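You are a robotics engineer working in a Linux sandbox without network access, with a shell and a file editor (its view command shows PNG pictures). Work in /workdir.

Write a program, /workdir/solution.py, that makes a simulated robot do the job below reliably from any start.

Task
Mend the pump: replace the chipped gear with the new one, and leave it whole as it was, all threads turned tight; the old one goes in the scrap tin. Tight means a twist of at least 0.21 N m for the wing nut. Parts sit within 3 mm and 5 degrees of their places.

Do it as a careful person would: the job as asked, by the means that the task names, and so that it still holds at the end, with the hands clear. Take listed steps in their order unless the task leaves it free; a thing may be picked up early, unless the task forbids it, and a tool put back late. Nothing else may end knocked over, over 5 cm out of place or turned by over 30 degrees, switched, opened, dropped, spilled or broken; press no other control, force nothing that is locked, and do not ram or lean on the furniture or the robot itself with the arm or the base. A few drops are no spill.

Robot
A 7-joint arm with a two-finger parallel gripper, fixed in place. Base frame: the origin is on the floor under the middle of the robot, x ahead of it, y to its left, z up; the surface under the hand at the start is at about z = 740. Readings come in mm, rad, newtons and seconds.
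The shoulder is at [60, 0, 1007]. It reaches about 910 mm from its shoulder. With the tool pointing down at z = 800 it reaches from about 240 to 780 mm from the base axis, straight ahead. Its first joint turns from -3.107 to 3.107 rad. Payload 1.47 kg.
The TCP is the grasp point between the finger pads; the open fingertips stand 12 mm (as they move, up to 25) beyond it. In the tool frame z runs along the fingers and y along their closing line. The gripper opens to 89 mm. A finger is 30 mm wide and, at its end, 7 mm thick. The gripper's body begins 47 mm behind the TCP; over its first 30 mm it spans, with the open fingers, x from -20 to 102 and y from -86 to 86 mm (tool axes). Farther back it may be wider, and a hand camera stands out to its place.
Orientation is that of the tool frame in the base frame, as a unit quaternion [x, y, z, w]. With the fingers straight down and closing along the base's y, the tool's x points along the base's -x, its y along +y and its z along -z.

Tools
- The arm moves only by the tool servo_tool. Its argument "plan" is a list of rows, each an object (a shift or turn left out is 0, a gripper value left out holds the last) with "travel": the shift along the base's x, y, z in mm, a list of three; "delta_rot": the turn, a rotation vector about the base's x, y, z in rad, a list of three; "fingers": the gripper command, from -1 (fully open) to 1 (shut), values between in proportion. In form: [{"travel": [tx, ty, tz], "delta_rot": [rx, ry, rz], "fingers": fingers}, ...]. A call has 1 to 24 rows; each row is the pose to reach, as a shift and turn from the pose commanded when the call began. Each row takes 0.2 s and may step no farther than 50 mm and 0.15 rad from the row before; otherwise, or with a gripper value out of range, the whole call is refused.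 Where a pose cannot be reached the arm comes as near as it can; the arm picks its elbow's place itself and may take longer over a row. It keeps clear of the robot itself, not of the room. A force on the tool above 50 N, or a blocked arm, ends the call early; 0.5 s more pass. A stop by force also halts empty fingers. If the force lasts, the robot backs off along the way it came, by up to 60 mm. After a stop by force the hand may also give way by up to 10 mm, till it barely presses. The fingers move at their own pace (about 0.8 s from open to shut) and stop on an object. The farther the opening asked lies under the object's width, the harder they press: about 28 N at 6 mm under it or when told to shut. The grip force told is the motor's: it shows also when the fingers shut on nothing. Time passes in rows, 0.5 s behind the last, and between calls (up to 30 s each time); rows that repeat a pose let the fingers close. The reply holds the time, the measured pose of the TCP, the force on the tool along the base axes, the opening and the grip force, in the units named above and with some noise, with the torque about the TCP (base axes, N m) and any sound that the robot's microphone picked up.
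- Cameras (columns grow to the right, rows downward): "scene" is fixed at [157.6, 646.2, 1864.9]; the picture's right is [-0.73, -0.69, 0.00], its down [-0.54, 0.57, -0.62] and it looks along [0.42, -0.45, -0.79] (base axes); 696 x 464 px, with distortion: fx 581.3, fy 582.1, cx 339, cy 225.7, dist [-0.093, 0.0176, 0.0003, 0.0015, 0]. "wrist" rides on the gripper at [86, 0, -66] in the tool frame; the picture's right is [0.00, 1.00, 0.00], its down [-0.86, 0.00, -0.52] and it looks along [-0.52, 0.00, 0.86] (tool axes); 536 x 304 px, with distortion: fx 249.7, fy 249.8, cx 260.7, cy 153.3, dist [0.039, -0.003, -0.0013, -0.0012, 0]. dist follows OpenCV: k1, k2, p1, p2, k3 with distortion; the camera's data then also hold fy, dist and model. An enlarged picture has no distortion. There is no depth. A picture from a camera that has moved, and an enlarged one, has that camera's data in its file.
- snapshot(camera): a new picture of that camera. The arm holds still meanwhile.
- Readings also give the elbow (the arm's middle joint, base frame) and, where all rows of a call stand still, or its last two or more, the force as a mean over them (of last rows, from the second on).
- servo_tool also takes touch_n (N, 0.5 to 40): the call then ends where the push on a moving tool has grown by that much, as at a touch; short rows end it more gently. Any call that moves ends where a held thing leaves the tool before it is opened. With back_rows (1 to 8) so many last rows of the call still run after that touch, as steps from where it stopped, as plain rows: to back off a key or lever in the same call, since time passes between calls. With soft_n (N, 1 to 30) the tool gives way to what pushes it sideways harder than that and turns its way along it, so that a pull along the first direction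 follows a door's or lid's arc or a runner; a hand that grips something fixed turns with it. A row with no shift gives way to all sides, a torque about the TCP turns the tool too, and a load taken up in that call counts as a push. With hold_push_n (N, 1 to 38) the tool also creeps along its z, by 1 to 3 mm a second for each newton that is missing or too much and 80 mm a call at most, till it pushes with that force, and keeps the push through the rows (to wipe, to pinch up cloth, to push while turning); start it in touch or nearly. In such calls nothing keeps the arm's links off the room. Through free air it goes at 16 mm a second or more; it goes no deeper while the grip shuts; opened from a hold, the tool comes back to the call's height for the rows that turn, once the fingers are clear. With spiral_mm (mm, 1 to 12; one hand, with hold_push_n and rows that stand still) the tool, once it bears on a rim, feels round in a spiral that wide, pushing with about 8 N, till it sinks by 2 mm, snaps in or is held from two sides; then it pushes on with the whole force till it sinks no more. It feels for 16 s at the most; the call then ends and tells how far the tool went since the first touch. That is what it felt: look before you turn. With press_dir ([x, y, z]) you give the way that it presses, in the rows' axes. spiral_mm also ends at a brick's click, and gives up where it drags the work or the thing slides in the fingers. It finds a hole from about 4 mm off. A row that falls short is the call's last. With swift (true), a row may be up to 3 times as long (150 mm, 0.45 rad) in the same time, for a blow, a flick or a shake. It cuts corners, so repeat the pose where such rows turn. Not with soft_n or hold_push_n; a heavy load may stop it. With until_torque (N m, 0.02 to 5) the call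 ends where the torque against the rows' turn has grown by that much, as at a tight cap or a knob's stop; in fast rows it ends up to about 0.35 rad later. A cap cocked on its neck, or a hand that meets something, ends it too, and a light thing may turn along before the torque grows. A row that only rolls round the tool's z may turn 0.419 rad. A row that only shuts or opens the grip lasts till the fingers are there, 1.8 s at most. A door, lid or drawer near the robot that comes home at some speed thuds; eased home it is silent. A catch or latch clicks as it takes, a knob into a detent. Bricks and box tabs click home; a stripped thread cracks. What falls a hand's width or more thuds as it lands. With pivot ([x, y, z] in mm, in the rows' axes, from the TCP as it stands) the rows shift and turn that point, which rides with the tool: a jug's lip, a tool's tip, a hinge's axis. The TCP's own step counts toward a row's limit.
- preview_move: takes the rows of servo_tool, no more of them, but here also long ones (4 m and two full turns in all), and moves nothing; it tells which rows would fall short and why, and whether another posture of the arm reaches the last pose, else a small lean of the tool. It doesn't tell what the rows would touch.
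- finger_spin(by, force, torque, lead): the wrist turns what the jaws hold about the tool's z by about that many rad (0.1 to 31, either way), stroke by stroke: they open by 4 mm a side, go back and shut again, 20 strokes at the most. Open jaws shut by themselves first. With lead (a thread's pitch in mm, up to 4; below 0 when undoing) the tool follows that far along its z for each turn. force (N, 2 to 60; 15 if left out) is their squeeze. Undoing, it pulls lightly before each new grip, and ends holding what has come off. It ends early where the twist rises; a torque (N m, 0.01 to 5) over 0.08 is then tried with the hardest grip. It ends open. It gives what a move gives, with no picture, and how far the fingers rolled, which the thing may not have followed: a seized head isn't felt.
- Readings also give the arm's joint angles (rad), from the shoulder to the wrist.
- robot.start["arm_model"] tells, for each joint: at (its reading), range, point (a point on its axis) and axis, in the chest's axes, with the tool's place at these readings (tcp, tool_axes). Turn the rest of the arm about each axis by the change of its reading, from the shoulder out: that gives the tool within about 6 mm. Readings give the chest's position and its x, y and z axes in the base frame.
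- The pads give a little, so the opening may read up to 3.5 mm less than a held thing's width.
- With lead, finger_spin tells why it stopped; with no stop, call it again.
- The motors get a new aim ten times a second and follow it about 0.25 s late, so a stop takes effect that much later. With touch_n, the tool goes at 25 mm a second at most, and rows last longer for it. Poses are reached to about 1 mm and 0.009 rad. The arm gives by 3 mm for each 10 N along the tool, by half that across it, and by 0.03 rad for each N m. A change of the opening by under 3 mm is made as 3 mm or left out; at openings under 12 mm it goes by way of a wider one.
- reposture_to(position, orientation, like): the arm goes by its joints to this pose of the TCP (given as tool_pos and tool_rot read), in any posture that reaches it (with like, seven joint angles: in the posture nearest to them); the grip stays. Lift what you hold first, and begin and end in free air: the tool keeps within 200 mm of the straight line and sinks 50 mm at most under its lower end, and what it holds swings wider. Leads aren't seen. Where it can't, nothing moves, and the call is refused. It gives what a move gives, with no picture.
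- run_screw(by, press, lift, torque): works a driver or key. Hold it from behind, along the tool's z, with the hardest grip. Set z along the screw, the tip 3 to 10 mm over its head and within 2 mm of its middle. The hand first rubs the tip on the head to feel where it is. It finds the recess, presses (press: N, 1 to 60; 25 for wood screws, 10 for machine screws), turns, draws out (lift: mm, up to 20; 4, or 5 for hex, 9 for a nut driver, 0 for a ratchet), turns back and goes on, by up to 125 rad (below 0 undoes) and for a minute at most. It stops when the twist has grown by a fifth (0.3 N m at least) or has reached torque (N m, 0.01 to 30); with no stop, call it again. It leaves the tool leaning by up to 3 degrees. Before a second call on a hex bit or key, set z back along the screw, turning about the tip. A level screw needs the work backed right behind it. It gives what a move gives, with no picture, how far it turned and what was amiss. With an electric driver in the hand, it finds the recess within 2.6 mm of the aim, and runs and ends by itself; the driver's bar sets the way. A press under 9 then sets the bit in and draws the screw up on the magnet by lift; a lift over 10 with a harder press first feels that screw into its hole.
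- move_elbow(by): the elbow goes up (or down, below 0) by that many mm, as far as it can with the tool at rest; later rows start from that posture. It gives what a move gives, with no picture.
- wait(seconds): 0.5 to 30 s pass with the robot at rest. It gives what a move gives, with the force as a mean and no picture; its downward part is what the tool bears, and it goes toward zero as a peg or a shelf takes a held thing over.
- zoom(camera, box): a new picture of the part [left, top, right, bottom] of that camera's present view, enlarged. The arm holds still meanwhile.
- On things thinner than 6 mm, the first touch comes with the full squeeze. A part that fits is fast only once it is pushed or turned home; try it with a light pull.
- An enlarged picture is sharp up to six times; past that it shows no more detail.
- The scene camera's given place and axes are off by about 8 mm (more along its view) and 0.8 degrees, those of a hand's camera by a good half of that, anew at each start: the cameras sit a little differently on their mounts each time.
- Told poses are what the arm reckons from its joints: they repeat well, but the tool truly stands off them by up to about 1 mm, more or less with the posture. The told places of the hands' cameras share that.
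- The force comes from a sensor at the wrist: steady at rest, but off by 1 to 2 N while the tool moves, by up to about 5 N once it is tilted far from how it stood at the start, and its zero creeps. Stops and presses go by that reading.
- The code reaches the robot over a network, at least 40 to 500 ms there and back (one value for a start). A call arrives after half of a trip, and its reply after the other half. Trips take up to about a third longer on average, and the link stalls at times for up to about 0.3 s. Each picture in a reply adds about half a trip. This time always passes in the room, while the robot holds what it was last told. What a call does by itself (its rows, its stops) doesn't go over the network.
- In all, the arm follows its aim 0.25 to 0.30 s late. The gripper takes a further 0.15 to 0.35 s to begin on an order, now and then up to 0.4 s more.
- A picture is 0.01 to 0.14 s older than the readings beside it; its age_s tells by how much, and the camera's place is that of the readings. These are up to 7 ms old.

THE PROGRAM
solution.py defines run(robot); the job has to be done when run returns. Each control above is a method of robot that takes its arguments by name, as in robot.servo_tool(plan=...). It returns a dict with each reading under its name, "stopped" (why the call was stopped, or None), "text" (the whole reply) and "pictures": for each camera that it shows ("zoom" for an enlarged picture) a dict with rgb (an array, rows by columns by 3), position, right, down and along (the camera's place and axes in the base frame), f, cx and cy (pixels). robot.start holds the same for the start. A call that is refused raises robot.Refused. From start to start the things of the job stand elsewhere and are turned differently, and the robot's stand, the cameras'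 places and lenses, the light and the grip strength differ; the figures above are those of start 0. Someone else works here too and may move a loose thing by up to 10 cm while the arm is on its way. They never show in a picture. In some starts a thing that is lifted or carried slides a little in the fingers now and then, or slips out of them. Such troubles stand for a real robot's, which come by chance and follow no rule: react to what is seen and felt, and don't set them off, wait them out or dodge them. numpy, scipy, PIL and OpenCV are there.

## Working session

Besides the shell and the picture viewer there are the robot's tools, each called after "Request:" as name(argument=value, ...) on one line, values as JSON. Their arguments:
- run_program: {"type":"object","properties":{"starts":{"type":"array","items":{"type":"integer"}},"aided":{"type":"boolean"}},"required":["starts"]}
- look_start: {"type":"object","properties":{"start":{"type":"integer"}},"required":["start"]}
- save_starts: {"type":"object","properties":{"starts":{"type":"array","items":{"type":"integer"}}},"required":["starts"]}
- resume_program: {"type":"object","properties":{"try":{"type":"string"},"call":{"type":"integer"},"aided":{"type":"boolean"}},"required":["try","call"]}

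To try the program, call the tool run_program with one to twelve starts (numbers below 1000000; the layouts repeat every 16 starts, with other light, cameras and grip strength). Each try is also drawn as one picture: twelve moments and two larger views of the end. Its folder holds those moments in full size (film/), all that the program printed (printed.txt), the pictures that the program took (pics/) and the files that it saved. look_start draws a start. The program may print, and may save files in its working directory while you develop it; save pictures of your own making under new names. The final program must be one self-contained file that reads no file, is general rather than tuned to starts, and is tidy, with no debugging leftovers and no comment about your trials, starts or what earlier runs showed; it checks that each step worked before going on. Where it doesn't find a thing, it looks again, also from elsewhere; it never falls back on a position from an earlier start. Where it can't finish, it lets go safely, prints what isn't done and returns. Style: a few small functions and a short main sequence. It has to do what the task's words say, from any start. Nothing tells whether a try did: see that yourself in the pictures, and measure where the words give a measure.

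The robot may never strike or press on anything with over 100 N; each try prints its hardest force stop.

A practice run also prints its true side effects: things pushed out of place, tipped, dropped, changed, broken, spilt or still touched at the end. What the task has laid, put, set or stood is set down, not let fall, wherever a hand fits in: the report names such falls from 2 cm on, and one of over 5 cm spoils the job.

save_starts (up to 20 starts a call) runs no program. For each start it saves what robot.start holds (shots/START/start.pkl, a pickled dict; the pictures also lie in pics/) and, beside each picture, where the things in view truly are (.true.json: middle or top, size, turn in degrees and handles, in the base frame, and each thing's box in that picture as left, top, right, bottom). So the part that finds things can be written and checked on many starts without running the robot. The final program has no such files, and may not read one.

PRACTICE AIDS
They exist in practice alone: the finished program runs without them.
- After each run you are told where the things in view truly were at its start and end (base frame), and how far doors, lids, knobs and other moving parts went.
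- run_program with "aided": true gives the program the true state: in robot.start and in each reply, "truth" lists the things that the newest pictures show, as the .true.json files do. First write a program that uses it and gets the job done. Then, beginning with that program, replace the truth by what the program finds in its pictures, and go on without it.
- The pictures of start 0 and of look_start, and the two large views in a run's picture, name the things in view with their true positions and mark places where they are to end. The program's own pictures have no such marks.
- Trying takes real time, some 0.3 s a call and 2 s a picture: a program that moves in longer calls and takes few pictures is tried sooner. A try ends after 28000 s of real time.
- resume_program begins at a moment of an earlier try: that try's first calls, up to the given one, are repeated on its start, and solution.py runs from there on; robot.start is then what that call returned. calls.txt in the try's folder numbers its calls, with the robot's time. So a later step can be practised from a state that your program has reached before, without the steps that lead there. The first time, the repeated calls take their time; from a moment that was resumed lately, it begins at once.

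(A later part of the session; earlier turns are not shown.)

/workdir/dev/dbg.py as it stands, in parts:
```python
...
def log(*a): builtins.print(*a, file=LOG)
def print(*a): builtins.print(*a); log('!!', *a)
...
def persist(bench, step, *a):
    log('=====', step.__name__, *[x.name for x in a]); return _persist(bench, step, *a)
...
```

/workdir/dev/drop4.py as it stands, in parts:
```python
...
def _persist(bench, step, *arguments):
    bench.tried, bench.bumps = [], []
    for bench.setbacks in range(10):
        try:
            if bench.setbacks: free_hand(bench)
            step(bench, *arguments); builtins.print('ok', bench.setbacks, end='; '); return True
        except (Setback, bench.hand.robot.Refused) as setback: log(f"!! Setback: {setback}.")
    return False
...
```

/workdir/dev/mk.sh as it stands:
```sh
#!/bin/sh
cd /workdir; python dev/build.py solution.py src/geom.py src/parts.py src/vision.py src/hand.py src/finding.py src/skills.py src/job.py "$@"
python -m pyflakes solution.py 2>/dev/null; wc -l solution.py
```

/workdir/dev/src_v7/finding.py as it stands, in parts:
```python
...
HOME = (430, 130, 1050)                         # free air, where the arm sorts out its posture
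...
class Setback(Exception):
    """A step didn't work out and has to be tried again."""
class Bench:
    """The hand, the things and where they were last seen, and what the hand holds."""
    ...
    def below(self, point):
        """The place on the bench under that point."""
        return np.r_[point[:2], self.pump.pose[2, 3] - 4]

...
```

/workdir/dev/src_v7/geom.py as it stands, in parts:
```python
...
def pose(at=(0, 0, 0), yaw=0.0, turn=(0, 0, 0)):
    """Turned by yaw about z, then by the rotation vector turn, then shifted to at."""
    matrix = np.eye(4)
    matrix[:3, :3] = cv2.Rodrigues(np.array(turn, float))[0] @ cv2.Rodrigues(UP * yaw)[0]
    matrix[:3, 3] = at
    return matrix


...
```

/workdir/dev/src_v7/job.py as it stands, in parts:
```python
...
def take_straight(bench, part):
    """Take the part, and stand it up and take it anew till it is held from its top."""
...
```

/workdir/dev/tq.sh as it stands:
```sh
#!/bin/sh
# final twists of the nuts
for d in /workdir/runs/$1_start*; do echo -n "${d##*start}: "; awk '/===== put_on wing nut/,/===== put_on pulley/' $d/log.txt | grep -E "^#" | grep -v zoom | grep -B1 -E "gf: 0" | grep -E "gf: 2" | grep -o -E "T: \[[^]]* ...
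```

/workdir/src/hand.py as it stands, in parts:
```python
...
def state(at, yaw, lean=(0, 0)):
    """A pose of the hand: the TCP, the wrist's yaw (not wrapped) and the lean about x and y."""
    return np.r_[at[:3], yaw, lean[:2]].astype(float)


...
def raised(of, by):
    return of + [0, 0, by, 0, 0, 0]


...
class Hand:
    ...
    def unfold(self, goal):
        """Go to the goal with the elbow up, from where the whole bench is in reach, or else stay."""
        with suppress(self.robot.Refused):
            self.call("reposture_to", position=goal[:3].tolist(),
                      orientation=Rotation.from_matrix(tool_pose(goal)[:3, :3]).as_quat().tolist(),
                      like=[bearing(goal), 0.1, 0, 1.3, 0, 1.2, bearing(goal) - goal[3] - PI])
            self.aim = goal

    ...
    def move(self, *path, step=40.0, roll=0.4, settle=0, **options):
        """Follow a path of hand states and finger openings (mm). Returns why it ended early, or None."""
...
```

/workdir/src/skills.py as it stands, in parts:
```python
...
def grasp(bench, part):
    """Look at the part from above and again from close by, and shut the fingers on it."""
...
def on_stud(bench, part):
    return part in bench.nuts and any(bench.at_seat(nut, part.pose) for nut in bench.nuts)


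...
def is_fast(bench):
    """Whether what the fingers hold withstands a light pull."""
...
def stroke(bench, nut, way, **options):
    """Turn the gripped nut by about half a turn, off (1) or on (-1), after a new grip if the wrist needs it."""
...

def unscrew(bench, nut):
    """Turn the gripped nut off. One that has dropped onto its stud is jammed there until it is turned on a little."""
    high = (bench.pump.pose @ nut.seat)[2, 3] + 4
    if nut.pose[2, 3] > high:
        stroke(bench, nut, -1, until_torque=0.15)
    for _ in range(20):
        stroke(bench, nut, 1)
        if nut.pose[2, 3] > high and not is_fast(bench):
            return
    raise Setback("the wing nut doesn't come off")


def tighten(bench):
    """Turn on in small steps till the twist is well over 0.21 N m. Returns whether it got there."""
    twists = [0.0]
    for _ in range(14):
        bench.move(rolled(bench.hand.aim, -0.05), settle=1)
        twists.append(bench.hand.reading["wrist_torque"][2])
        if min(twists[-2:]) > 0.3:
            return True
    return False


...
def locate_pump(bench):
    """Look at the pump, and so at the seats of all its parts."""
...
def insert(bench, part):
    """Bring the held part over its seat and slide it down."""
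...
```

Request:
run_program(starts=[172,180,181,182,183,184,185,186,187,188,189,190])

```text
start 172: the program ran to its end; ended at 1033 s after 487 calls; force stops 0; side effects: none; picture: runs/037_start172/film.png
truly, at the start (base frame, mm): new gear middle [590.0, 76.0, 774.0], turned -158.0 degrees; pump cover middle [635.0, 330.0, 804.0], turned -90.0 degrees; belt pulley middle [635.0, 348.0, 828.0], turned -90.0 degrees; wing nut middle [635.0, 382.0, 813.0], turned -90.0 degrees; wing nut middle [635.0, 278.0, 813.0], turned -90.0 degrees; yellow shaft cap middle [635.0, 348.0, 851.0], turned -90.0 degrees; tin top [740.0, 80.0, 756.0], turned -90.0 degrees
truly, at the end (base frame, mm): pump cover middle [634.0, 329.0, 804.0], turned -90.0 degrees; belt pulley middle [634.0, 347.0, 828.0], turned -90.0 degrees; wing nut middle [634.0, 382.0, 813.0], turned -119.0 degrees; wing nut middle [635.0, 278.0, 813.0], turned 54.0 degrees; yellow shaft cap middle [634.0, 347.0, 851.0], turned -90.0 degrees; chipped gear middle [739.0, 81.0, 778.0], turned -72.0 degrees; tin top [740.0, 80.0, 756.0], turned -90.0 degrees; pump body middle [635.0, 330.0, 784.0], turned -90.0 degrees; pump parts board middle [675.0, 330.0, 751.0], turned -90.0 degrees
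Setback: the cover slipped out of the fingers.
The pump is mended.

start 180: the program ran to its end; ended at 1051 s after 476 calls; force stops 0; side effects: none; picture: runs/037_start180/film.png
truly, at the start (base frame, mm): new gear middle [517.0, -2.0, 774.0], turned -36.0 degrees; pump cover middle [585.0, 280.0, 804.0], turned -90.0 degrees; belt pulley middle [585.0, 298.0, 828.0], turned -90.0 degrees; wing nut middle [585.0, 332.0, 813.0], turned -90.0 degrees; wing nut middle [585.0, 228.0, 813.0], turned -90.0 degrees; yellow shaft cap middle [585.0, 298.0, 851.0], turned -90.0 degrees; tin top [690.0, 30.0, 756.0], turned -90.0 degrees
truly, at the end (base frame, mm): pump cover middle [586.0, 281.0, 804.0], turned -90.0 degrees; belt pulley middle [586.0, 299.0, 828.0], turned -89.0 degrees; wing nut middle [585.0, 333.0, 813.0], turned -162.0 degrees; wing nut middle [585.0, 229.0, 813.0], turned 53.0 degrees; yellow shaft cap middle [585.0, 299.0, 851.0], turned -87.0 degrees; chipped gear middle [691.0, 32.0, 778.0], turned -73.0 degrees; tin top [690.0, 31.0, 756.0], turned -90.0 degrees; pump body middle [585.0, 281.0, 784.0], turned -90.0 degrees; pump parts board middle [625.0, 281.0, 751.0], turned -90.0 degrees; gear pump leaflet middle [900.0, 280.0, 873.0], turned -90.0 degrees
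Setback: the wing nut has moved.
The pump is mended.

start 181: the program ran to its end; ended at 1038 s after 475 calls; force stops 0; side effects: none; picture: runs/037_start181/film.png
truly, at the start (base frame, mm): new gear middle [535.0, -93.0, 774.0], turned -109.0 degrees; pump cover middle [585.0, 180.0, 804.0], turned -90.0 degrees; belt pulley middle [585.0, 198.0, 828.0], turned -90.0 degrees; wing nut middle [585.0, 232.0, 813.0], turned -90.0 degrees; wing nut middle [585.0, 128.0, 813.0], turned -90.0 degrees; yellow shaft cap middle [585.0, 198.0, 851.0], turned -90.0 degrees; tin top [690.0, -70.0, 756.0], turned -90.0 degrees; pump body middle [585.0, 180.0, 784.0], turned -90.0 degrees; pump parts board middle [625.0, 180.0, 751.0], turned -90.0 degrees
truly, at the end (base frame, mm): pump cover middle [585.0, 181.0, 804.0], turned -90.0 degrees; belt pulley middle [585.0, 199.0, 828.0], turned -91.0 degrees; wing nut middle [585.0, 233.0, 813.0], turned -122.0 degrees; wing nut middle [584.0, 129.0, 813.0], turned 49.0 degrees; yellow shaft cap middle [585.0, 199.0, 851.0], turned -92.0 degrees; chipped gear middle [689.0, -68.0, 778.0], turned -73.0 degrees; tin top [690.0, -70.0, 756.0], turned -90.0 degrees; pump body middle [584.0, 181.0, 784.0], turned -90.0 degrees; pump parts board middle [625.0, 180.0, 751.0], turned -90.0 degrees; gear pump leaflet middle [895.0, 180.0, 873.0], turned -90.0 degrees
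The pump is mended.

start 182: the program ran to its end; ended at 1021 s after 474 calls; force stops 0; side effects: none; picture: runs/037_start182/film.png
truly, at the start (base frame, mm): new gear middle [584.0, -37.0, 774.0], turned 54.0 degrees; pump cover middle [685.0, 230.0, 804.0], turned -90.0 degrees; belt pulley middle [685.0, 248.0, 828.0], turned -90.0 degrees; wing nut middle [685.0, 282.0, 813.0], turned -90.0 degrees; wing nut middle [685.0, 178.0, 813.0], turned -90.0 degrees; yellow shaft cap middle [685.0, 248.0, 851.0], turned -90.0 degrees; tin top [790.0, -20.0, 756.0], turned -90.0 degrees; khaki work shorts middle [478.0, -494.0, 775.0], its own corners (two of the hem, then the upper outer ends) [[465.0, -542.0, 741.0], [586.0, -534.0, 741.0], [595.0, -426.0, 744.0], [447.0, -402.0, 743.0]], the middle of its top edge [551.0, -473.0, 741.0], 17% lying open; scrap tin middle [790.0, -20.0, 767.0], turned -90.0 degrees
truly, at the end (base frame, mm): pump cover middle [685.0, 230.0, 804.0], turned -90.0 degrees; belt pulley middle [685.0, 248.0, 828.0], turned -91.0 degrees; wing nut middle [685.0, 282.0, 813.0], turned -129.0 degrees; wing nut middle [684.0, 178.0, 813.0], turned 54.0 degrees; yellow shaft cap middle [685.0, 248.0, 851.0], turned -91.0 degrees; chipped gear middle [774.0, -18.0, 778.0], turned -72.0 degrees; tin top [790.0, -20.0, 756.0], turned -90.0 degrees; pump body middle [685.0, 230.0, 784.0], turned -90.0 degrees; pump parts board middle [725.0, 230.0, 751.0], turned -90.0 degrees
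The pump is mended.

start 183: the program ran to its end; ended at 1224 s after 506 calls; force stops 0; side effects: none; picture: runs/037_start183/film.png
truly, at the start (base frame, mm): new gear middle [547.0, 6.0, 761.0], turned 9.0 degrees; pump cover middle [685.0, 230.0, 804.0], turned -90.0 degrees; belt pulley middle [685.0, 248.0, 828.0], turned -90.0 degrees; wing nut middle [685.0, 282.0, 813.0], turned -90.0 degrees; wing nut middle [685.0, 178.0, 813.0], turned -90.0 degrees; yellow shaft cap middle [685.0, 248.0, 851.0], turned -90.0 degrees; tin top [790.0, -20.0, 756.0], turned -90.0 degrees; pump body middle [685.0, 230.0, 784.0], turned -90.0 degrees; pump parts board middle [725.0, 230.0, 751.0], turned -90.0 degrees; scrap tin middle [790.0, -20.0, 767.0], turned -90.0 degrees
truly, at the end (base frame, mm): pump cover middle [683.0, 229.0, 804.0], turned -90.0 degrees; belt pulley middle [683.0, 248.0, 828.0], turned -90.0 degrees; wing nut middle [683.0, 282.0, 813.0], turned -125.0 degrees; wing nut middle [684.0, 178.0, 813.0], turned -3.0 degrees; yellow shaft cap middle [683.0, 248.0, 851.0], turned -90.0 degrees; chipped gear middle [774.0, -19.0, 778.0], turned -75.0 degrees; tin top [790.0, -20.0, 756.0], turned -90.0 degrees; pump body middle [684.0, 230.0, 784.0], turned -90.0 degrees; pump parts board middle [725.0, 230.0, 751.0], turned -90.0 degrees
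Setback: the cover slipped out of the fingers.
Setback: the wing nut has moved.
The pump is mended.

start 184: the program ran to its end; ended at 1079 s after 506 calls; force stops 0; side effects: none; picture: runs/037_start184/film.png
truly, at the start (base frame, mm): new gear middle [539.0, 5.0, 774.0], turned 38.0 degrees; pump cover middle [635.0, 280.0, 804.0], turned -90.0 degrees; belt pulley middle [635.0, 298.0, 828.0], turned -90.0 degrees; wing nut middle [635.0, 332.0, 813.0], turned -90.0 degrees; wing nut middle [635.0, 228.0, 813.0], turned -90.0 degrees; yellow shaft cap middle [635.0, 298.0, 851.0], turned -90.0 degrees; tin top [740.0, 30.0, 756.0], turned -90.0 degrees; pump body middle [635.0, 280.0, 784.0], turned -90.0 degrees
truly, at the end (base frame, mm): pump cover middle [633.0, 281.0, 804.0], turned -89.0 degrees; belt pulley middle [633.0, 298.0, 828.0], turned -90.0 degrees; wing nut middle [633.0, 332.0, 813.0], turned -124.0 degrees; wing nut middle [634.0, 228.0, 813.0], turned 57.0 degrees; yellow shaft cap middle [633.0, 298.0, 851.0], turned -89.0 degrees; chipped gear middle [740.0, 31.0, 778.0], turned -72.0 degrees; tin top [740.0, 30.0, 756.0], turned -90.0 degrees; pump body middle [633.0, 280.0, 784.0], turned -89.0 degrees; pump parts board middle [675.0, 280.0, 751.0], turned -90.0 degrees
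Setback: the cover has moved.
The pump is mended.

start 185: the program ran to its end; ended at 1210 s after 613 calls; force stops 0; side effects: none; picture: runs/037_start185/film.png
truly, at the start (base frame, mm): new gear middle [511.0, -129.0, 774.0], turned -90.0 degrees; pump cover middle [585.0, 130.0, 804.0], turned -90.0 degrees; belt pulley middle [585.0, 148.0, 828.0], turned -90.0 degrees; wing nut middle [585.0, 182.0, 813.0], turned -90.0 degrees; wing nut middle [585.0, 78.0, 813.0], turned -90.0 degrees; yellow shaft cap middle [585.0, 148.0, 851.0], turned -90.0 degrees; tin top [690.0, -120.0, 756.0], turned -90.0 degrees; pump body middle [585.0, 130.0, 784.0], turned -90.0 degrees; scrap tin middle [690.0, -120.0, 767.0], turned -90.0 degrees; pump parts board middle [625.0, 130.0, 751.0], turned -90.0 degrees
truly, at the end (base frame, mm): pump cover middle [584.0, 131.0, 804.0], turned -90.0 degrees; belt pulley middle [584.0, 148.0, 828.0], turned -93.0 degrees; wing nut middle [584.0, 182.0, 813.0], turned -124.0 degrees; wing nut middle [584.0, 78.0, 813.0], turned 31.0 degrees; yellow shaft cap middle [584.0, 148.0, 851.0], turned -89.0 degrees; chipped gear middle [690.0, -120.0, 778.0], turned -73.0 degrees; tin top [690.0, -120.0, 756.0], turned -90.0 degrees; pump body middle [584.0, 130.0, 784.0], turned -90.0 degrees; pump parts board middle [625.0, 130.0, 751.0], turned -90.0 degrees; gear pump leaflet middle [895.0, 130.0, 873.0], turned -90.0 degrees
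Setback: the wing nut slipped out of the fingers.
Setback: something is in the way at the wing nut.
Setback: the wing nut slipped out of the fingers.
The pump is mended.

start 186: the program ran to its end; ended at 1127 s after 464 calls; force stops 0; side effects: none; picture: runs/037_start186/film.png
truly, at the start (base frame, mm): new gear middle [550.0, -71.0, 774.0], turned -21.0 degrees; pump cover middle [585.0, 180.0, 804.0], turned -90.0 degrees; belt pulley middle [585.0, 198.0, 828.0], turned -90.0 degrees; wing nut middle [585.0, 232.0, 813.0], turned -90.0 degrees; wing nut middle [585.0, 128.0, 813.0], turned -90.0 degrees; yellow shaft cap middle [585.0, 198.0, 851.0], turned -90.0 degrees; tin top [690.0, -70.0, 756.0], turned -90.0 degrees; pump body middle [585.0, 180.0, 784.0], turned -90.0 degrees; pump parts board middle [625.0, 180.0, 751.0], turned -90.0 degrees
truly, at the end (base frame, mm): pump cover middle [586.0, 181.0, 804.0], turned -90.0 degrees; belt pulley middle [586.0, 199.0, 828.0], turned -89.0 degrees; wing nut middle [585.0, 233.0, 813.0], turned -122.0 degrees; wing nut middle [585.0, 129.0, 813.0], turned 54.0 degrees; yellow shaft cap middle [585.0, 199.0, 851.0], turned -89.0 degrees; chipped gear middle [689.0, -68.0, 778.0], turned -72.0 degrees; tin top [690.0, -69.0, 756.0], turned -90.0 degrees; pump body middle [585.0, 181.0, 784.0], turned -90.0 degrees; pump parts board middle [625.0, 181.0, 751.0], turned -90.0 degrees; gear pump leaflet middle [895.0, 180.0, 873.0], turned -90.0 degrees
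The pump is mended.

start 187: the program ran to its end; ended at 1301 s after 515 calls; force stops 0; side effects: none; picture: runs/037_start187/film.png
truly, at the start (base frame, mm): new gear middle [516.0, 150.0, 774.0], turned -112.0 degrees; pump cover middle [585.0, 280.0, 804.0], turned -90.0 degrees; belt pulley middle [585.0, 298.0, 828.0], turned -90.0 degrees; wing nut middle [585.0, 332.0, 813.0], turned -90.0 degrees; wing nut middle [585.0, 228.0, 813.0], turned -90.0 degrees; yellow shaft cap middle [585.0, 298.0, 851.0], turned -90.0 degrees; tin top [575.0, -1.0, 756.0], turned -1.0 degrees
truly, at the end (base frame, mm): pump cover middle [586.0, 280.0, 804.0], turned -90.0 degrees; belt pulley middle [586.0, 298.0, 828.0], turned -89.0 degrees; wing nut middle [585.0, 332.0, 813.0], turned -126.0 degrees; wing nut middle [585.0, 228.0, 813.0], turned 50.0 degrees; yellow shaft cap middle [586.0, 298.0, 851.0], turned -88.0 degrees; chipped gear middle [575.0, 1.0, 778.0], turned -73.0 degrees; tin top [575.0, -1.0, 756.0], turned -1.0 degrees; pump body middle [585.0, 280.0, 784.0], turned -90.0 degrees; pump parts board middle [625.0, 280.0, 751.0], turned -90.0 degrees; gear pump leaflet middle [898.0, 274.0, 873.0], turned -89.0 degrees
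Setback: the cover slipped out of the fingers.
The pump is mended.

start 188: the program ran to its end; ended at 1156 s after 513 calls; force stops 0; side effects: none; picture: runs/037_start188/film.png
truly, at the start (base frame, mm): new gear middle [590.0, 76.0, 774.0], turned -158.0 degrees; pump cover middle [635.0, 330.0, 804.0], turned -90.0 degrees; belt pulley middle [635.0, 348.0, 828.0], turned -90.0 degrees; wing nut middle [635.0, 382.0, 813.0], turned -90.0 degrees; wing nut middle [635.0, 278.0, 813.0], turned -90.0 degrees; yellow shaft cap middle [635.0, 348.0, 851.0], turned -90.0 degrees; tin top [740.0, 80.0, 756.0], turned -90.0 degrees
truly, at the end (base frame, mm): pump cover middle [635.0, 330.0, 804.0], turned -90.0 degrees; belt pulley middle [635.0, 348.0, 828.0], turned -125.0 degrees; wing nut middle [635.0, 382.0, 813.0], turned -129.0 degrees; wing nut middle [634.0, 278.0, 813.0], turned 51.0 degrees; yellow shaft cap middle [635.0, 348.0, 851.0], turned -91.0 degrees; chipped gear middle [740.0, 81.0, 778.0], turned -73.0 degrees; tin top [740.0, 80.0, 756.0], turned -90.0 degrees; pump body middle [634.0, 330.0, 784.0], turned -90.0 degrees; pump parts board middle [675.0, 330.0, 751.0], turned -90.0 degrees
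Setback: the pulley slipped out of the fingers.
The pump is mended.

start 189: the program ran to its end; ended at 1176 s after 485 calls; force stops 0; side effects: none; picture: runs/037_start189/film.png
truly, at the start (base frame, mm): new gear middle [658.0, -43.0, 774.0], turned -100.0 degrees; pump cover middle [735.0, 130.0, 804.0], turned -90.0 degrees; belt pulley middle [735.0, 148.0, 828.0], turned -90.0 degrees; wing nut middle [735.0, 182.0, 813.0], turned -90.0 degrees; wing nut middle [735.0, 78.0, 813.0], turned -90.0 degrees; yellow shaft cap middle [735.0, 148.0, 851.0], turned -90.0 degrees; tin top [840.0, -120.0, 756.0], turned -90.0 degrees; pump body middle [735.0, 130.0, 784.0], turned -90.0 degrees
truly, at the end (base frame, mm): pump cover middle [733.0, 131.0, 804.0], turned -90.0 degrees; belt pulley middle [734.0, 148.0, 828.0], turned -90.0 degrees; wing nut middle [734.0, 182.0, 813.0], turned -126.0 degrees; wing nut middle [734.0, 78.0, 813.0], turned 55.0 degrees; yellow shaft cap middle [733.0, 148.0, 851.0], turned -88.0 degrees; chipped gear middle [834.0, -115.0, 777.0], turned -13.0 degrees; tin top [840.0, -120.0, 756.0], turned -90.0 degrees; pump body middle [734.0, 130.0, 784.0], turned -90.0 degrees; pump parts board middle [775.0, 130.0, 751.0], turned -90.0 degrees
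Setback: the cover slipped out of the fingers.
The pump is mended.

start 190: the program ran to its end; ended at 1039 s after 478 calls; force stops 0; side effects: none; picture: runs/037_start190/film.png
truly, at the start (base frame, mm): new gear middle [452.0, -38.0, 761.0], turned 100.0 degrees; pump cover middle [585.0, 130.0, 804.0], turned -90.0 degrees; belt pulley middle [585.0, 148.0, 828.0], turned -90.0 degrees; wing nut middle [585.0, 182.0, 813.0], turned -90.0 degrees; wing nut middle [585.0, 78.0, 813.0], turned -90.0 degrees; yellow shaft cap middle [585.0, 148.0, 851.0], turned -90.0 degrees; tin top [690.0, -120.0, 756.0], turned -90.0 degrees; pump body middle [585.0, 130.0, 784.0], turned -90.0 degrees; pump parts board middle [625.0, 130.0, 751.0], turned -90.0 degrees; scrap tin middle [690.0, -120.0, 767.0], turned -90.0 degrees
truly, at the end (base frame, mm): pump cover middle [586.0, 131.0, 804.0], turned -90.0 degrees; belt pulley middle [586.0, 149.0, 828.0], turned -91.0 degrees; wing nut middle [585.0, 182.0, 813.0], turned -128.0 degrees; wing nut middle [585.0, 78.0, 813.0], turned 52.0 degrees; yellow shaft cap middle [585.0, 148.0, 851.0], turned -89.0 degrees; chipped gear middle [690.0, -119.0, 778.0], turned -73.0 degrees; tin top [690.0, -120.0, 756.0], turned -90.0 degrees; pump body middle [585.0, 130.0, 784.0], turned -90.0 degrees; pump parts board middle [625.0, 130.0, 751.0], turned -90.0 degrees; gear pump leaflet middle [895.0, 130.0, 873.0], turned -90.0 degrees
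The pump is mended.
```

```bash
cd /workdir; export PYTHONDONTWRITEBYTECODE=1; dev/tq.sh 037; cat dev/drop4.py; python - <<'E'
p='src/skills.py'; s=open(p).read()
a=s.index('def unscrew(bench, nut):'); b=s.index('def tighten(bench):')
s=s[:a]+'''def unscrew(bench, nut):
    """Turn the gripped nut till it lifts. One that only rests on its stud would jam if it were turned off."""
    for _ in range(20):
        if nut.pose[2, 3] > (bench.pump.pose @ nut.seat)[2, 3] + 4 and not is_fast(bench):
            return
        stroke(bench, nut, 1)
    raise Setback("the wing nut doesn't come off")


'''+s[b:]
open(p,'w').write(s)
E
cat > dev/drop5.py <<'E'
def stage(bench, nut, lift):
    locate_pump(bench)
    grasp(bench, nut)
    if on_stud(bench, nut):
        unscrew(bench, nut)
    nut.seated = False
    bench.hand.move(raised(bench.hand.aim, lift), step=5)
    bench.hand.move(20, bench.hand.aim, bench.hand.aim, raised(bench.hand.aim, 40))
    nut.pose, nut.near = None, bench.below(bench.hand.now)
def run(robot):
    bench = Bench(robot)
    bench.hand.unfold(state(HOME, 0))
    persist(bench, calibrate); persist(bench, survey)
    for part in (bench.cap, bench.pulley): persist(bench, take_off, part)
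    for nut in bench.nuts:
        for lift in (12, 20):
            _persist(bench, stage, nut, lift); log('STAGED', lift)
        print(persist(bench, take_off, nut))
    nut = bench.nuts[0]
    def half(bench):
        locate_pump(bench); take_straight(bench, nut); insert(bench, nut)
        bench.hand.move(raised(bench.hand.aim, 10), step=5)
        bench.hand.move(20, bench.hand.aim, bench.hand.aim, raised(bench.hand.aim, 40))
        bench.held, nut.pose, nut.near = None, None, bench.below(bench.hand.now)
    persist(bench, half)
    print(persist(bench, put_on, nut))
E
dev/mk.sh dev/dbg.py dev/drop5.py
```

```text
172: 0.38 0.33 
180: 0.38 0.37 
181: 0.35 0.36 
182: 0.33 0.39 
183: 0.39 0.37 
184: 0.36 0.36 
185: 0.46 0.4 
186: 0.37 0.34 
187: 0.37 0.37 
188: 0.38 0.39 
189: 0.38 0.4 
190: 0.4 0.34 
def toss(bench, part, rng, k):
    """let a part fall at the board's edge, the block or the plate's rim"""
    at = [(rng.uniform(-100, 100), rng.uniform(112, 135)), (-205, 30) + rng.choice([-1, 1], 2) * rng.uniform(15, 42, 2), (rng.uniform(-80, 80), rng.choice([-1, 1]) * rng.uniform(40, 62))][[0, 1, 0, 2][k % 4]]
    goal = eased(state(carry(bench.pump.pose, (*at, [70, 100, 70, 135][k % 4])), bench.hand.aim[3] + rng.uniform(-1.5, 1.5)))
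    bench.travel(drawn_in(goal)); log('TOSS', part.name, np.round(at))
    part.near, part.pose, bench.held = bench.below(goal), None, None
    bench.move(bench.hand.gap + 20, bench.hand.aim, bench.hand.aim)
def again(bench, part, rng, k, n):
    locate_pump(bench); take_straight(bench, part)
    toss(bench, part, rng, k) if k < n else park(bench)
def _persist(bench, step, *arguments):
    bench.tried, bench.bumps = [], []
    for bench.setbacks in range(10):
        try:
            if bench.setbacks: free_hand(bench)
            step(bench, *arguments); builtins.print('ok', bench.setbacks, end='; '); return True
        except (Setback, bench.hand.robot.Refused) as setback: log(f"!! Setback: {setback}.")
    return False
def _run(robot):
    bench = Bench(robot); rng = np.random.default_rng(int(robot.start['pictures']['wrist']['rgb'].sum()))
    bench.hand.unfold(state(HOME, 0))
    persist(bench, calibrate); persist(bench, survey)
    for part, n in ((bench.cap, 2), (bench.pulley, 0), (bench.nuts[0], 8)):
        for k in range(n + 1):
            log('===== again', part.name, k)
            if not _persist(bench, again, part, rng, k, n):
                print('FAILED', part.name, k); _persist(bench, free_hand)
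                bench.view_from(part.near, 0, 230, 70); bench.look()
                if part.pose is None: part.pose = pose((0, 0, 0))
                break
1509 solution.py
```

Request:
run_program(starts=[104,105,108,109], aided=true)

```text
start 104: the program ran to its end; ended at 873 s after 367 calls; force stops 0; side effects: none; picture: runs/038_start104/film.png
truly, at the start (base frame, mm): new gear middle [539.0, 5.0, 774.0], turned 38.0 degrees; pump cover middle [635.0, 280.0, 804.0], turned -90.0 degrees; belt pulley middle [635.0, 298.0, 828.0], turned -90.0 degrees; wing nut middle [635.0, 332.0, 813.0], turned -90.0 degrees; wing nut middle [635.0, 228.0, 813.0], turned -90.0 degrees; yellow shaft cap middle [635.0, 298.0, 851.0], turned -90.0 degrees; tin top [740.0, 30.0, 756.0], turned -90.0 degrees; pump body middle [635.0, 280.0, 784.0], turned -90.0 degrees
truly, at the end (base frame, mm): drive gear middle [635.0, 298.0, 809.0], turned -89.0 degrees; new gear middle [539.0, 5.0, 774.0], turned 38.0 degrees; pump cover middle [635.0, 281.0, 804.0], turned -90.0 degrees; belt pulley middle [440.0, 165.0, 754.0], turned -90.0 degrees; wing nut middle [634.0, 333.0, 813.0], turned 14.0 degrees; wing nut middle [430.0, 54.0, 749.0], turned -89.0 degrees; yellow shaft cap middle [460.0, 305.0, 748.0], turned -90.0 degrees; tin top [740.0, 30.0, 756.0], turned -90.0 degrees; pump body middle [635.0, 281.0, 784.0], turned -90.0 degrees; pump parts board middle [675.0, 280.0, 751.0], turned -90.0 degrees; gear pump leaflet middle [943.0, 262.0, 873.0], turned -90.0 degrees; scrap tin middle [740.0, 30.0, 767.0], turned -90.0 degrees
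True
True
True

start 105: the program ran to its end; ended at 749 s after 364 calls; force stops 0; side effects: none; picture: runs/038_start105/film.png
truly, at the start (base frame, mm): new gear middle [511.0, -129.0, 774.0], turned -90.0 degrees; pump cover middle [585.0, 130.0, 804.0], turned -90.0 degrees; belt pulley middle [585.0, 148.0, 828.0], turned -90.0 degrees; wing nut middle [585.0, 182.0, 813.0], turned -90.0 degrees; wing nut middle [585.0, 78.0, 813.0], turned -90.0 degrees; yellow shaft cap middle [585.0, 148.0, 851.0], turned -90.0 degrees; tin top [690.0, -120.0, 756.0], turned -90.0 degrees; pump body middle [585.0, 130.0, 784.0], turned -90.0 degrees; pump parts board middle [625.0, 130.0, 751.0], turned -90.0 degrees
truly, at the end (base frame, mm): drive gear middle [582.0, 148.0, 809.0], turned -89.0 degrees; new gear middle [511.0, -129.0, 774.0], turned -90.0 degrees; pump cover middle [583.0, 130.0, 804.0], turned -89.0 degrees; belt pulley middle [410.0, 164.0, 754.0], turned -90.0 degrees; wing nut middle [582.0, 182.0, 813.0], turned 13.0 degrees; tin top [690.0, -120.0, 756.0], turned -90.0 degrees; pump body middle [583.0, 130.0, 784.0], turned -89.0 degrees; pump parts board middle [625.0, 130.0, 751.0], turned -90.0 degrees; gear pump leaflet middle [895.0, 130.0, 873.0], turned -90.0 degrees; scrap tin middle [690.0, -120.0, 767.0], turned -90.0 degrees
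True
True
True

start 108: the program ran to its end; ended at 852 s after 399 calls; force stops 0; side effects: none; picture: runs/038_start108/film.png
truly, at the start (base frame, mm): new gear middle [590.0, 76.0, 774.0], turned -158.0 degrees; pump cover middle [635.0, 330.0, 804.0], turned -90.0 degrees; belt pulley middle [635.0, 348.0, 828.0], turned -90.0 degrees; wing nut middle [635.0, 382.0, 813.0], turned -90.0 degrees; wing nut middle [635.0, 278.0, 813.0], turned -90.0 degrees; yellow shaft cap middle [635.0, 348.0, 851.0], turned -90.0 degrees; tin top [740.0, 80.0, 756.0], turned -90.0 degrees
truly, at the end (base frame, mm): drive gear middle [623.0, 345.0, 809.0], turned -73.0 degrees; new gear middle [590.0, 76.0, 774.0], turned -158.0 degrees; pump cover middle [628.0, 329.0, 804.0], turned -72.0 degrees; belt pulley middle [465.0, 256.0, 754.0], turned -90.0 degrees; wing nut middle [612.0, 378.0, 813.0], turned 35.0 degrees; wing nut middle [427.0, 115.0, 749.0], turned -12.0 degrees; yellow shaft cap middle [464.0, 376.0, 748.0], turned -90.0 degrees; tin top [740.0, 80.0, 756.0], turned -90.0 degrees; pump body middle [629.0, 328.0, 784.0], turned -72.0 degrees; pump parts board middle [675.0, 330.0, 751.0], turned -90.0 degrees; gear pump leaflet middle [945.0, 330.0, 873.0], turned -90.0 degrees; scrap tin middle [740.0, 80.0, 767.0], turned -90.0 degrees
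True
Setback: the fingers missed the wings.
Setback: the wing nut is stuck.
True
True

start 109: the program ran to its end; ended at 826 s after 385 calls; force stops 0; side effects: none; picture: runs/038_start109/film.png
truly, at the start (base frame, mm): new gear middle [658.0, -43.0, 774.0], turned -100.0 degrees; pump cover middle [735.0, 130.0, 804.0], turned -90.0 degrees; belt pulley middle [735.0, 148.0, 828.0], turned -90.0 degrees; wing nut middle [735.0, 182.0, 813.0], turned -90.0 degrees; wing nut middle [735.0, 78.0, 813.0], turned -90.0 degrees; yellow shaft cap middle [735.0, 148.0, 851.0], turned -90.0 degrees; tin top [840.0, -120.0, 756.0], turned -90.0 degrees
truly, at the end (base frame, mm): drive gear middle [734.0, 148.0, 809.0], turned -89.0 degrees; new gear middle [658.0, -43.0, 774.0], turned -100.0 degrees; pump cover middle [734.0, 131.0, 804.0], turned -89.0 degrees; belt pulley middle [538.0, 22.0, 754.0], turned -90.0 degrees; wing nut middle [733.0, 183.0, 813.0], turned -161.0 degrees; wing nut middle [677.0, -158.0, 761.0], turned -89.0 degrees; yellow shaft cap middle [558.0, 133.0, 748.0], turned -90.0 degrees; tin top [840.0, -120.0, 756.0], turned -90.0 degrees; pump body middle [734.0, 131.0, 784.0], turned -89.0 degrees; pump parts board middle [775.0, 130.0, 751.0], turned -90.0 degrees; gear pump leaflet middle [1049.0, 65.0, 873.0], turned -90.0 degrees; scrap tin middle [840.0, -120.0, 767.0], turned -90.0 degrees
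Setback: the wing nut is stuck.
True
True
True
```

```bash
cd /workdir; f=runs/038_start108/log.txt; grep -n -E "STAGED|=====|!!|PUMP" $f | cut -c1-150; echo; n=$(grep -n "missed the wings" $f | head -1 | cut -d: -f1); sed -n "$((n-22)),$((n+50))p" $f | grep -v zoom | sed -E 's/ j .*//' | cut -c1-230
```

```text
2:===== calibrate
36:    PUMP pump at [633.7 329.8 782.4] yaw 89.6 tilt 0.0 | err [-1.3 -0.2 -1.6] yaw -90.0 tilt 0 [ 1.5 -0.1 -1.6] gear 0.0
37:===== survey
63:===== take_off shaft cap
68:    PUMP pump at [634.  330.2 782.4] yaw 89.5 tilt 0.0 | err [-1.   0.2 -1.6] yaw -90.0 tilt 0 [ 1.5 -0.1 -1.6] gear 0.0
90:===== take_off pulley
94:    PUMP pump at [633.9 330.5 782.4] yaw 89.5 tilt 0.0 | err [-1.1  0.5 -1.6] yaw -90.0 tilt 0 [ 1.5 -0.1 -1.6] gear 0.0
118:    PUMP pump at [633.9 330.3 782.4] yaw 89.6 tilt 0.0 | err [-1.1  0.3 -1.6] yaw -90.0 tilt 0 [ 1.5 -0.1 -1.6] gear 0.0
185:STAGED 12
200:    PUMP pump at [633.9 330.2 782.4] yaw 89.3 tilt 0.0 | err [-1.1  0.2 -1.6] yaw -90.0 tilt 0 [ 1.5 -0.1 -1.6] gear 0.0
221:STAGED 20
222:===== take_off wing nut
235:    PUMP pump at [633.6 330.2 782.4] yaw 89.5 tilt 0.0 | err [-1.4  0.2 -1.6] yaw -90.0 tilt 0 [ 1.5 -0.1 -1.6] gear 0.0
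262:!! True
266:    PUMP pump at [633.6 330.4 782.4] yaw 89.7 tilt 0.0 | err [-1.4  0.4 -1.6] yaw -90.0 tilt 0 [ 1.5 -0.1 -1.6] gear 0.0
319:STAGED 12
336:    PUMP pump at [633.9 330.7 782.4] yaw 89.8 tilt 0.0 | err [-1.1  0.7 -1.6] yaw -90.0 tilt 0 [ 1.5 -0.1 -1.6] gear 0.0
357:STAGED 20
358:===== take_off wing nut
374:    PUMP pump at [633.8 330.3 782.4] yaw 89.9 tilt 0.0 | err [-1.2  0.3 -1.6] yaw -90.0 tilt 0 [ 1.5 -0.1 -1.6] gear 0.0
402:!! Setback: the fingers missed the wings.
412:    PUMP pump at [627.3 328.8 782.4] yaw 108.1 tilt 0.0 | err [-1.7  0.8 -1.6] yaw -71.0 tilt 0 [ 1.5 -0.1 -1.6] gear 0.0
435:!! Setback: the wing nut is stuck.
442:    PUMP pump at [627.2 327.7 782.4] yaw 107.9 tilt 0.0 | err [-0.8 -0.3 -1.6] yaw -72.0 tilt 0 [ 1.5 -0.1 -1.6] gear 0.0
465:!! True
466:===== half
471:    PUMP pump at [627.1 328.3 782.4] yaw 107.6 tilt 0.0 | err [-0.9  0.3 -1.6] yaw -72.0 tilt 0 [ 1.5 -0.1 -1.6] gear 0.0
495:===== put_on wing nut
508:    PUMP pump at [627.3 328.8 782.4] yaw 107.4 tilt 0.0 | err [-0.7  0.8 -1.6] yaw -72.0 tilt 0 [ 1.5 -0.1 -1.6] gear 0.0
582:    PUMP pump at [627.4 328.5 782.4] yaw 107.4 tilt 0.0 | err [-1.6  0.5 -1.6] yaw -72.0 tilt 0 [ 1.5 -0.1 -1.6] gear 0.0
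586:!! True

    REFINE1 0.63 wing nut at [633.6 277.8 818.7] yaw 125.3 tilt 0.0 | err [-1.4 -0.2 -0.3] yaw -54.0 tilt 0
    RECOG 0.63 wing nut [634. 278. 810.] [(0.63, 0), (0.39, 8), (0.26, 37), (0.24, 50)] 0.8s wing nut at [633.6 277.8 818.7] yaw 125.3 tilt 0.0 | err [-1.4 -0.2 -0.3] yaw -54.0 tilt 0
    REFINE1 0.21 wing nut at [634.  278.  826.8] yaw 66.2 tilt 174.5 | err [-1.   0.   7.8] yaw -54.0 tilt 0
    GRIP proper w 3.2 tip [ 0.  0. 11.] line [0. 1. 0.] lean 0 0.0s
#257   546.2; p: [633.1, 278.2, 914.5]; F: [0.4, 0.2, -0.1]; T: [-0.05, 0.03, 0.01]; gap: 19.2; gf: 0.1 yaw -235 lean 0
#258   547.2; p: [632.8, 276.7, 878.6]; F: [0.4, 0.2, -0.2]; T: [-0.04, 0.02, 0.01]; gap: 19.2; gf: 0.0 yaw -235 lean 0
    OFF 1.9 [-0.8 -1.1 -1.4]
    REFINE2 0.55 wing nut at [632.4 280.9 815.4] yaw 125.6 tilt 0.0 | err [-2.6  2.9 -3.6] yaw -54.0 tilt 0
    RECOG 0.62 wing nut [634. 278. 810.] [(0.62, 0), (0.62, 0), (0.43, 178), (0.41, 178)] 0.8s wing nut at [633.5 279.3 818.3] yaw 125.4 tilt 0.0 | err [-1.5  1.3 -0.7] yaw -54.0 tilt 0
    REFINE1 0.19 wing nut at [633.8 280.4 825.3] yaw -51.9 tilt 177.4 | err [-1.2  2.4  6.3] yaw -54.0 tilt 0
#260   549.3; p: [632.6, 281.0, 867.2]; F: [0.4, 0.3, 0.0]; T: [-0.04, 0.04, 0.02]; gap: 19.2; gf: 0.1 yaw -235 lean 0
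#261  {'touch_n': 5} 551.2; p: [632.2, 281.0, 842.1]; F: [0.4, 0.0, -0.1]; T: [-0.01, 0.04, 0.01]; gap: 19.2; gf: 0.0 yaw -235 lean 0
#262   552.6; p: [632.4, 281.0, 843.7]; F: [-1.2, -0.9, 2.5]; T: [-0.07, 0.04, 0.04]; gap: 3.1; gf: 25.2 yaw -235 lean 0
#263   555.0; p: [637.0, 278.5, 845.2]; F: [6.6, 1.1, 1.1]; T: [-0.23, -0.39, -1.16]; gap: 5.3; gf: 26.2 yaw -57 lean 1
    OFF 5.8 [ 4.6 -2.4  2.5]
#264   556.0; p: [636.7, 278.5, 845.3]; F: [8.5, 2.0, -2.6]; T: [-0.21, -0.44, -1.08]; gap: 5.3; gf: 25.8 yaw -56 lean 1
    OFF 5.0 [ 4.3 -2.4 -0.4]
#265   556.9; p: [636.6, 278.5, 845.3]; F: [6.7, 1.0, 1.5]; T: [-0.26, -0.37, -1.06]; gap: 5.3; gf: 26.2 yaw -56 lean 1
    OFF 5.5 [ 4.2 -2.4  2.6]
#266   561.7; p: [634.6, 282.0, 850.7]; F: [0.3, 1.1, 9.1]; T: [0.03, 0.05, 0.01]; gap: 0.0; gf: 21.4 yaw 126 lean 1
    OFF 7.9 [2.2 1.1 7.5]
!! Setback: the fingers missed the wings.
#267   564.1; p: [632.2, 281.5, 883.8]; F: [0.3, 0.1, -0.3]; T: [-0.03, 0.02, 0.01]; gap: 16.1; gf: 0.0 yaw -234 lean 0
#268   569.7; p: [633.9, 330.1, 905.3]; F: [0.1, 0.1, -0.3]; T: [-0.03, -0.01, 0.01]; gap: 16.1; gf: 0.0 yaw -412 lean 0
#269   571.5; p: [634.0, 329.9, 905.2]; F: [0.1, 0.1, -0.1]; T: [-0.02, 0.0, 0.01]; gap: 88.8; gf: 0.1 yaw -52 lean 0
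    REFINE1f 0.14 pump at [630.3 330.3 782.4] yaw 101.2 tilt 0.0 | err [ 1.3  2.3 -1.6] yaw -71.0 tilt 0
    RECOG 0.54 pump [634. 330. 751.] [(0.54, 0), (0.51, 0), (0.09, 0), (0.09, 0)] 0.4s pump at [627.3 329.  783. ] yaw 108.1 tilt 0.0 | err [-1.7  1.  -1. ] yaw -71.0 tilt 0
#271   573.6; p: [627.1, 328.7, 906.0]; F: [0.3, 0.2, -0.3]; T: [-0.04, 0.03, 0.02]; gap: 88.8; gf: 0.0 yaw -33 lean 0
    REFINE1f 0.47 pump at [627.3 328.8 782.4] yaw 108.1 tilt 0.0 | err [-1.7  0.8 -1.6] yaw -71.0 tilt 0
    PUMP pump at [627.3 328.8 782.4] yaw 108.1 tilt 0.0 | err [-1.7  0.8 -1.6] yaw -71.0 tilt 0 [ 1.5 -0.1 -1.6] gear 0.0
#273   579.2; p: [631.1, 296.4, 946.3]; F: [0.3, 0.5, -0.3]; T: [-0.07, 0.01, 0.01]; gap: 88.8; gf: 0.0 yaw 144 lean 0
#274   582.3; p: [632.7, 281.2, 965.5]; F: [0.1, 0.3, -0.3]; T: [-0.05, 0.0, 0.01]; gap: 88.8; gf: 0.0 yaw -304 lean 0
    REFINE1 0.10 wing nut at [635.7 282.1 813.2] yaw -52.2 tilt 0.0 | err [-9.3  3.1 -5.8] yaw -38.0 tilt 0
    RECOG 0.62 wing nut [632. 281. 807.] [(0.62, 0), (0.29, 179), (0.23, 5), (0.21, 44)] 0.7s wing nut at [643.8 279.2 817.8] yaw 141.5 tilt 0.0 | err [-1.2  0.2 -1.2] yaw -38.0 tilt 0
    REFINE1 0.19 wing nut at [643.4 278.4 828.4] yaw 47.8 tilt 176.4 | err [-1.6 -0.6  9.4] yaw -38.0 tilt 0
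    GRIP proper w 3.2 tip [ 0.  0. 11.] line [-0.  1.  0.] lean 0 0.0s
#276   588.6; p: [640.3, 280.2, 930.5]; F: [0.1, 0.3, -0.2]; T: [-0.06, 0.0, 0.02]; gap: 88.8; gf: 0.0 yaw -124 lean 0
#277   593.1; p: [644.1, 279.0, 913.7]; F: [0.2, 0.2, -0.3]; T: [-0.03, 0.01, 0.01]; gap: 19.7; gf: 0.1 yaw -39 lean 0
#278   594.7; p: [644.6, 279.0, 879.8]; F: [0.1, 0.1, -0.1]; T: [-0.02, -0.01, 0.01]; gap: 19.7; gf: 0.1 yaw -39 lean 0
    REFINE2 0.62 wing nut at [645.2 279.  816.7] yaw -38.9 tilt 0.0 | err [ 0.2 -0.  -2.3] yaw -38.0 tilt 0
    RECOG 0.62 wing nut [644. 279. 809.] [(0.62, 0), (0.52, 178), (0.47, 178), (0.45, 178)] 0.7s wing nut at [644.7 279.3 817.5] yaw 141.1 tilt 0.0 | err [-0.3  0.3 -1.5] yaw -38.0 tilt 0
    REFINE1 0.20 wing nut at [645.4 278.8 824.5] yaw 92.7 tilt 177.7 | err [ 0.4 -0.2  5.5] yaw -38.0 tilt 0
#280   597.5; p: [644.8, 279.4, 868.0]; F: [0.2, 0.1, -0.2]; T: [-0.02, 0.0, 0.01]; gap: 19.7; gf: 0.1 yaw -39 lean 0
#281  {'touch_n': 5} 599.4; p: [645.0, 279.0, 843.9]; F: [0.1, 0.3, -0.2]; T: [-0.05, -0.02, 0.02]; gap: 19.7; gf: 0.1 yaw -39 lean 0
#282   600.8; p: [644.8, 278.9, 844.0]; F: [0.0, 0.1, -0.2]; T: [-0.04, -0.02, 0.01]; gap: 3.1; gf: 26.0 yaw -39 lean 0
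#283   601.9; p: [644.9, 279.0, 847.2]; F: [0.0, 0.1, 0.1]; T: [-0.02, -0.01, 0.01]; gap: 3.1; gf: 25.4 yaw -39 lean 0
#284   602.7; p: [644.9, 278.9, 843.9]; F: [-0.2, -0.5, 0.3]; T: [0.0, 0.01, 0.01]; gap: 3.1; gf: 25.4 yaw -39 lean 0
#285  {'touch_n': 12} 604.0; p: [644.4, 278.4, 843.4]; F: [1.2, 0.7, -2.3]; T: [0.02, -0.01, 0.01]; gap: 3.1; gf: 25.5; stopped in row 3: touch; online yaw -39 lean 0
#286  {'touch_n': 20} 604.9; p: [644.4, 278.4, 843.4]; F: [0.4, -0.1, -2.3]; T: [0.02, 0.03, 0.01]; gap: 3.1; gf: 25.0 yaw -39 lean 0
#287   606.9; p: [645.1, 279.1, 880.2]; F: [0.4, 0.3, -0.5]; T: [-0.06, 0.04, 0.0]; gap: 18.7; gf: 0.1 yaw -39 lean 0
!! Setback: the wing nut is stuck.
#288   609.4; p: [645.2, 278.6, 918.9]; F: [0.1, -0.5, -0.1]; T: [0.07, -0.01, 0.02]; gap: 34.8; gf: 0.0 yaw -39 lean 0
#289   614.7; p: [631.5, 314.6, 908.1]; F: [-0.1, 0.3, -0.5]; T: [-0.04, -0.03, 0.02]; gap: 34.8; gf: 0.1 yaw 140 lean 0
    OFF 1.8 [-0.9 -0.2 -1.6]
#290   619.2; p: [626.8, 328.8, 905.8]; F: [0.2, -0.2, -0.2]; T: [0.02, 0.02, 0.0]; gap: 88.8; gf: 0.1 yaw -291 lean 0
    REFINE1f 0.51 pump at [627.2 327.7 782.4] yaw 107.9 tilt 0.0 | err [-0.8 -0.3 -1.6] yaw -72.0 tilt 0
    PUMP pump at [627.2 327.7 782.4] yaw 107.9 tilt 0.0 | err [-0.8 -0.3 -1.6] yaw -72.0 tilt 0 [ 1.5 -0.1 -1.6] gear 0.0
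#292   622.7; p: [644.3, 278.4, 966.6]; F: [0.4, 0.2, -0.1]; T: [-0.04, 0.04, 0.0]; gap: 88.8; gf: 0.0 yaw -201 lean 0
    REFINE1f 0.58 wing nut at [643.2 278.7 816.2] yaw -39.6 tilt 0.0 | err [-1.8 -0.3 -2.8] yaw -39.0 tilt 0
    GRIP proper w 3.2 tip [ 0.  0. 11.] line [-0. -1.  0.] lean 0 0.0s
#294   625.9; p: [642.9, 278.3, 912.6]; F: [0.2, 0.2, -0.1]; T: [-0.05, 0.01, 0.0]; gap: 19.2; gf: 0.1 yaw -219 lean 0
#295   626.9; p: [643.8, 278.5, 877.1]; F: [0.3, 0.0, -0.3]; T: [-0.01, 0.02, 0.01]; gap: 19.2; gf: 0.0 yaw -219 lean 0
    REFINE2f 0.58 wing nut at [642.4 279.9 816.2] yaw -39.2 tilt 0.0 | err [-2.6  0.9 -2.8] yaw -39.0 tilt 0
#297   628.0; p: [642.9, 280.0, 867.9]; F: [0.2, 0.0, -0.3]; T: [0.0, 0.0, 0.02]; gap: 19.2; gf: 0.1 yaw -219 lean 0
#298  {'touch_n': 5} 629.9; p: [642.3, 280.2, 843.5]; F: [0.1, 0.3, 0.0]; T: [-0.05, -0.01, 0.01]; gap: 19.2; gf: 0.0 yaw -219 lean 0
```

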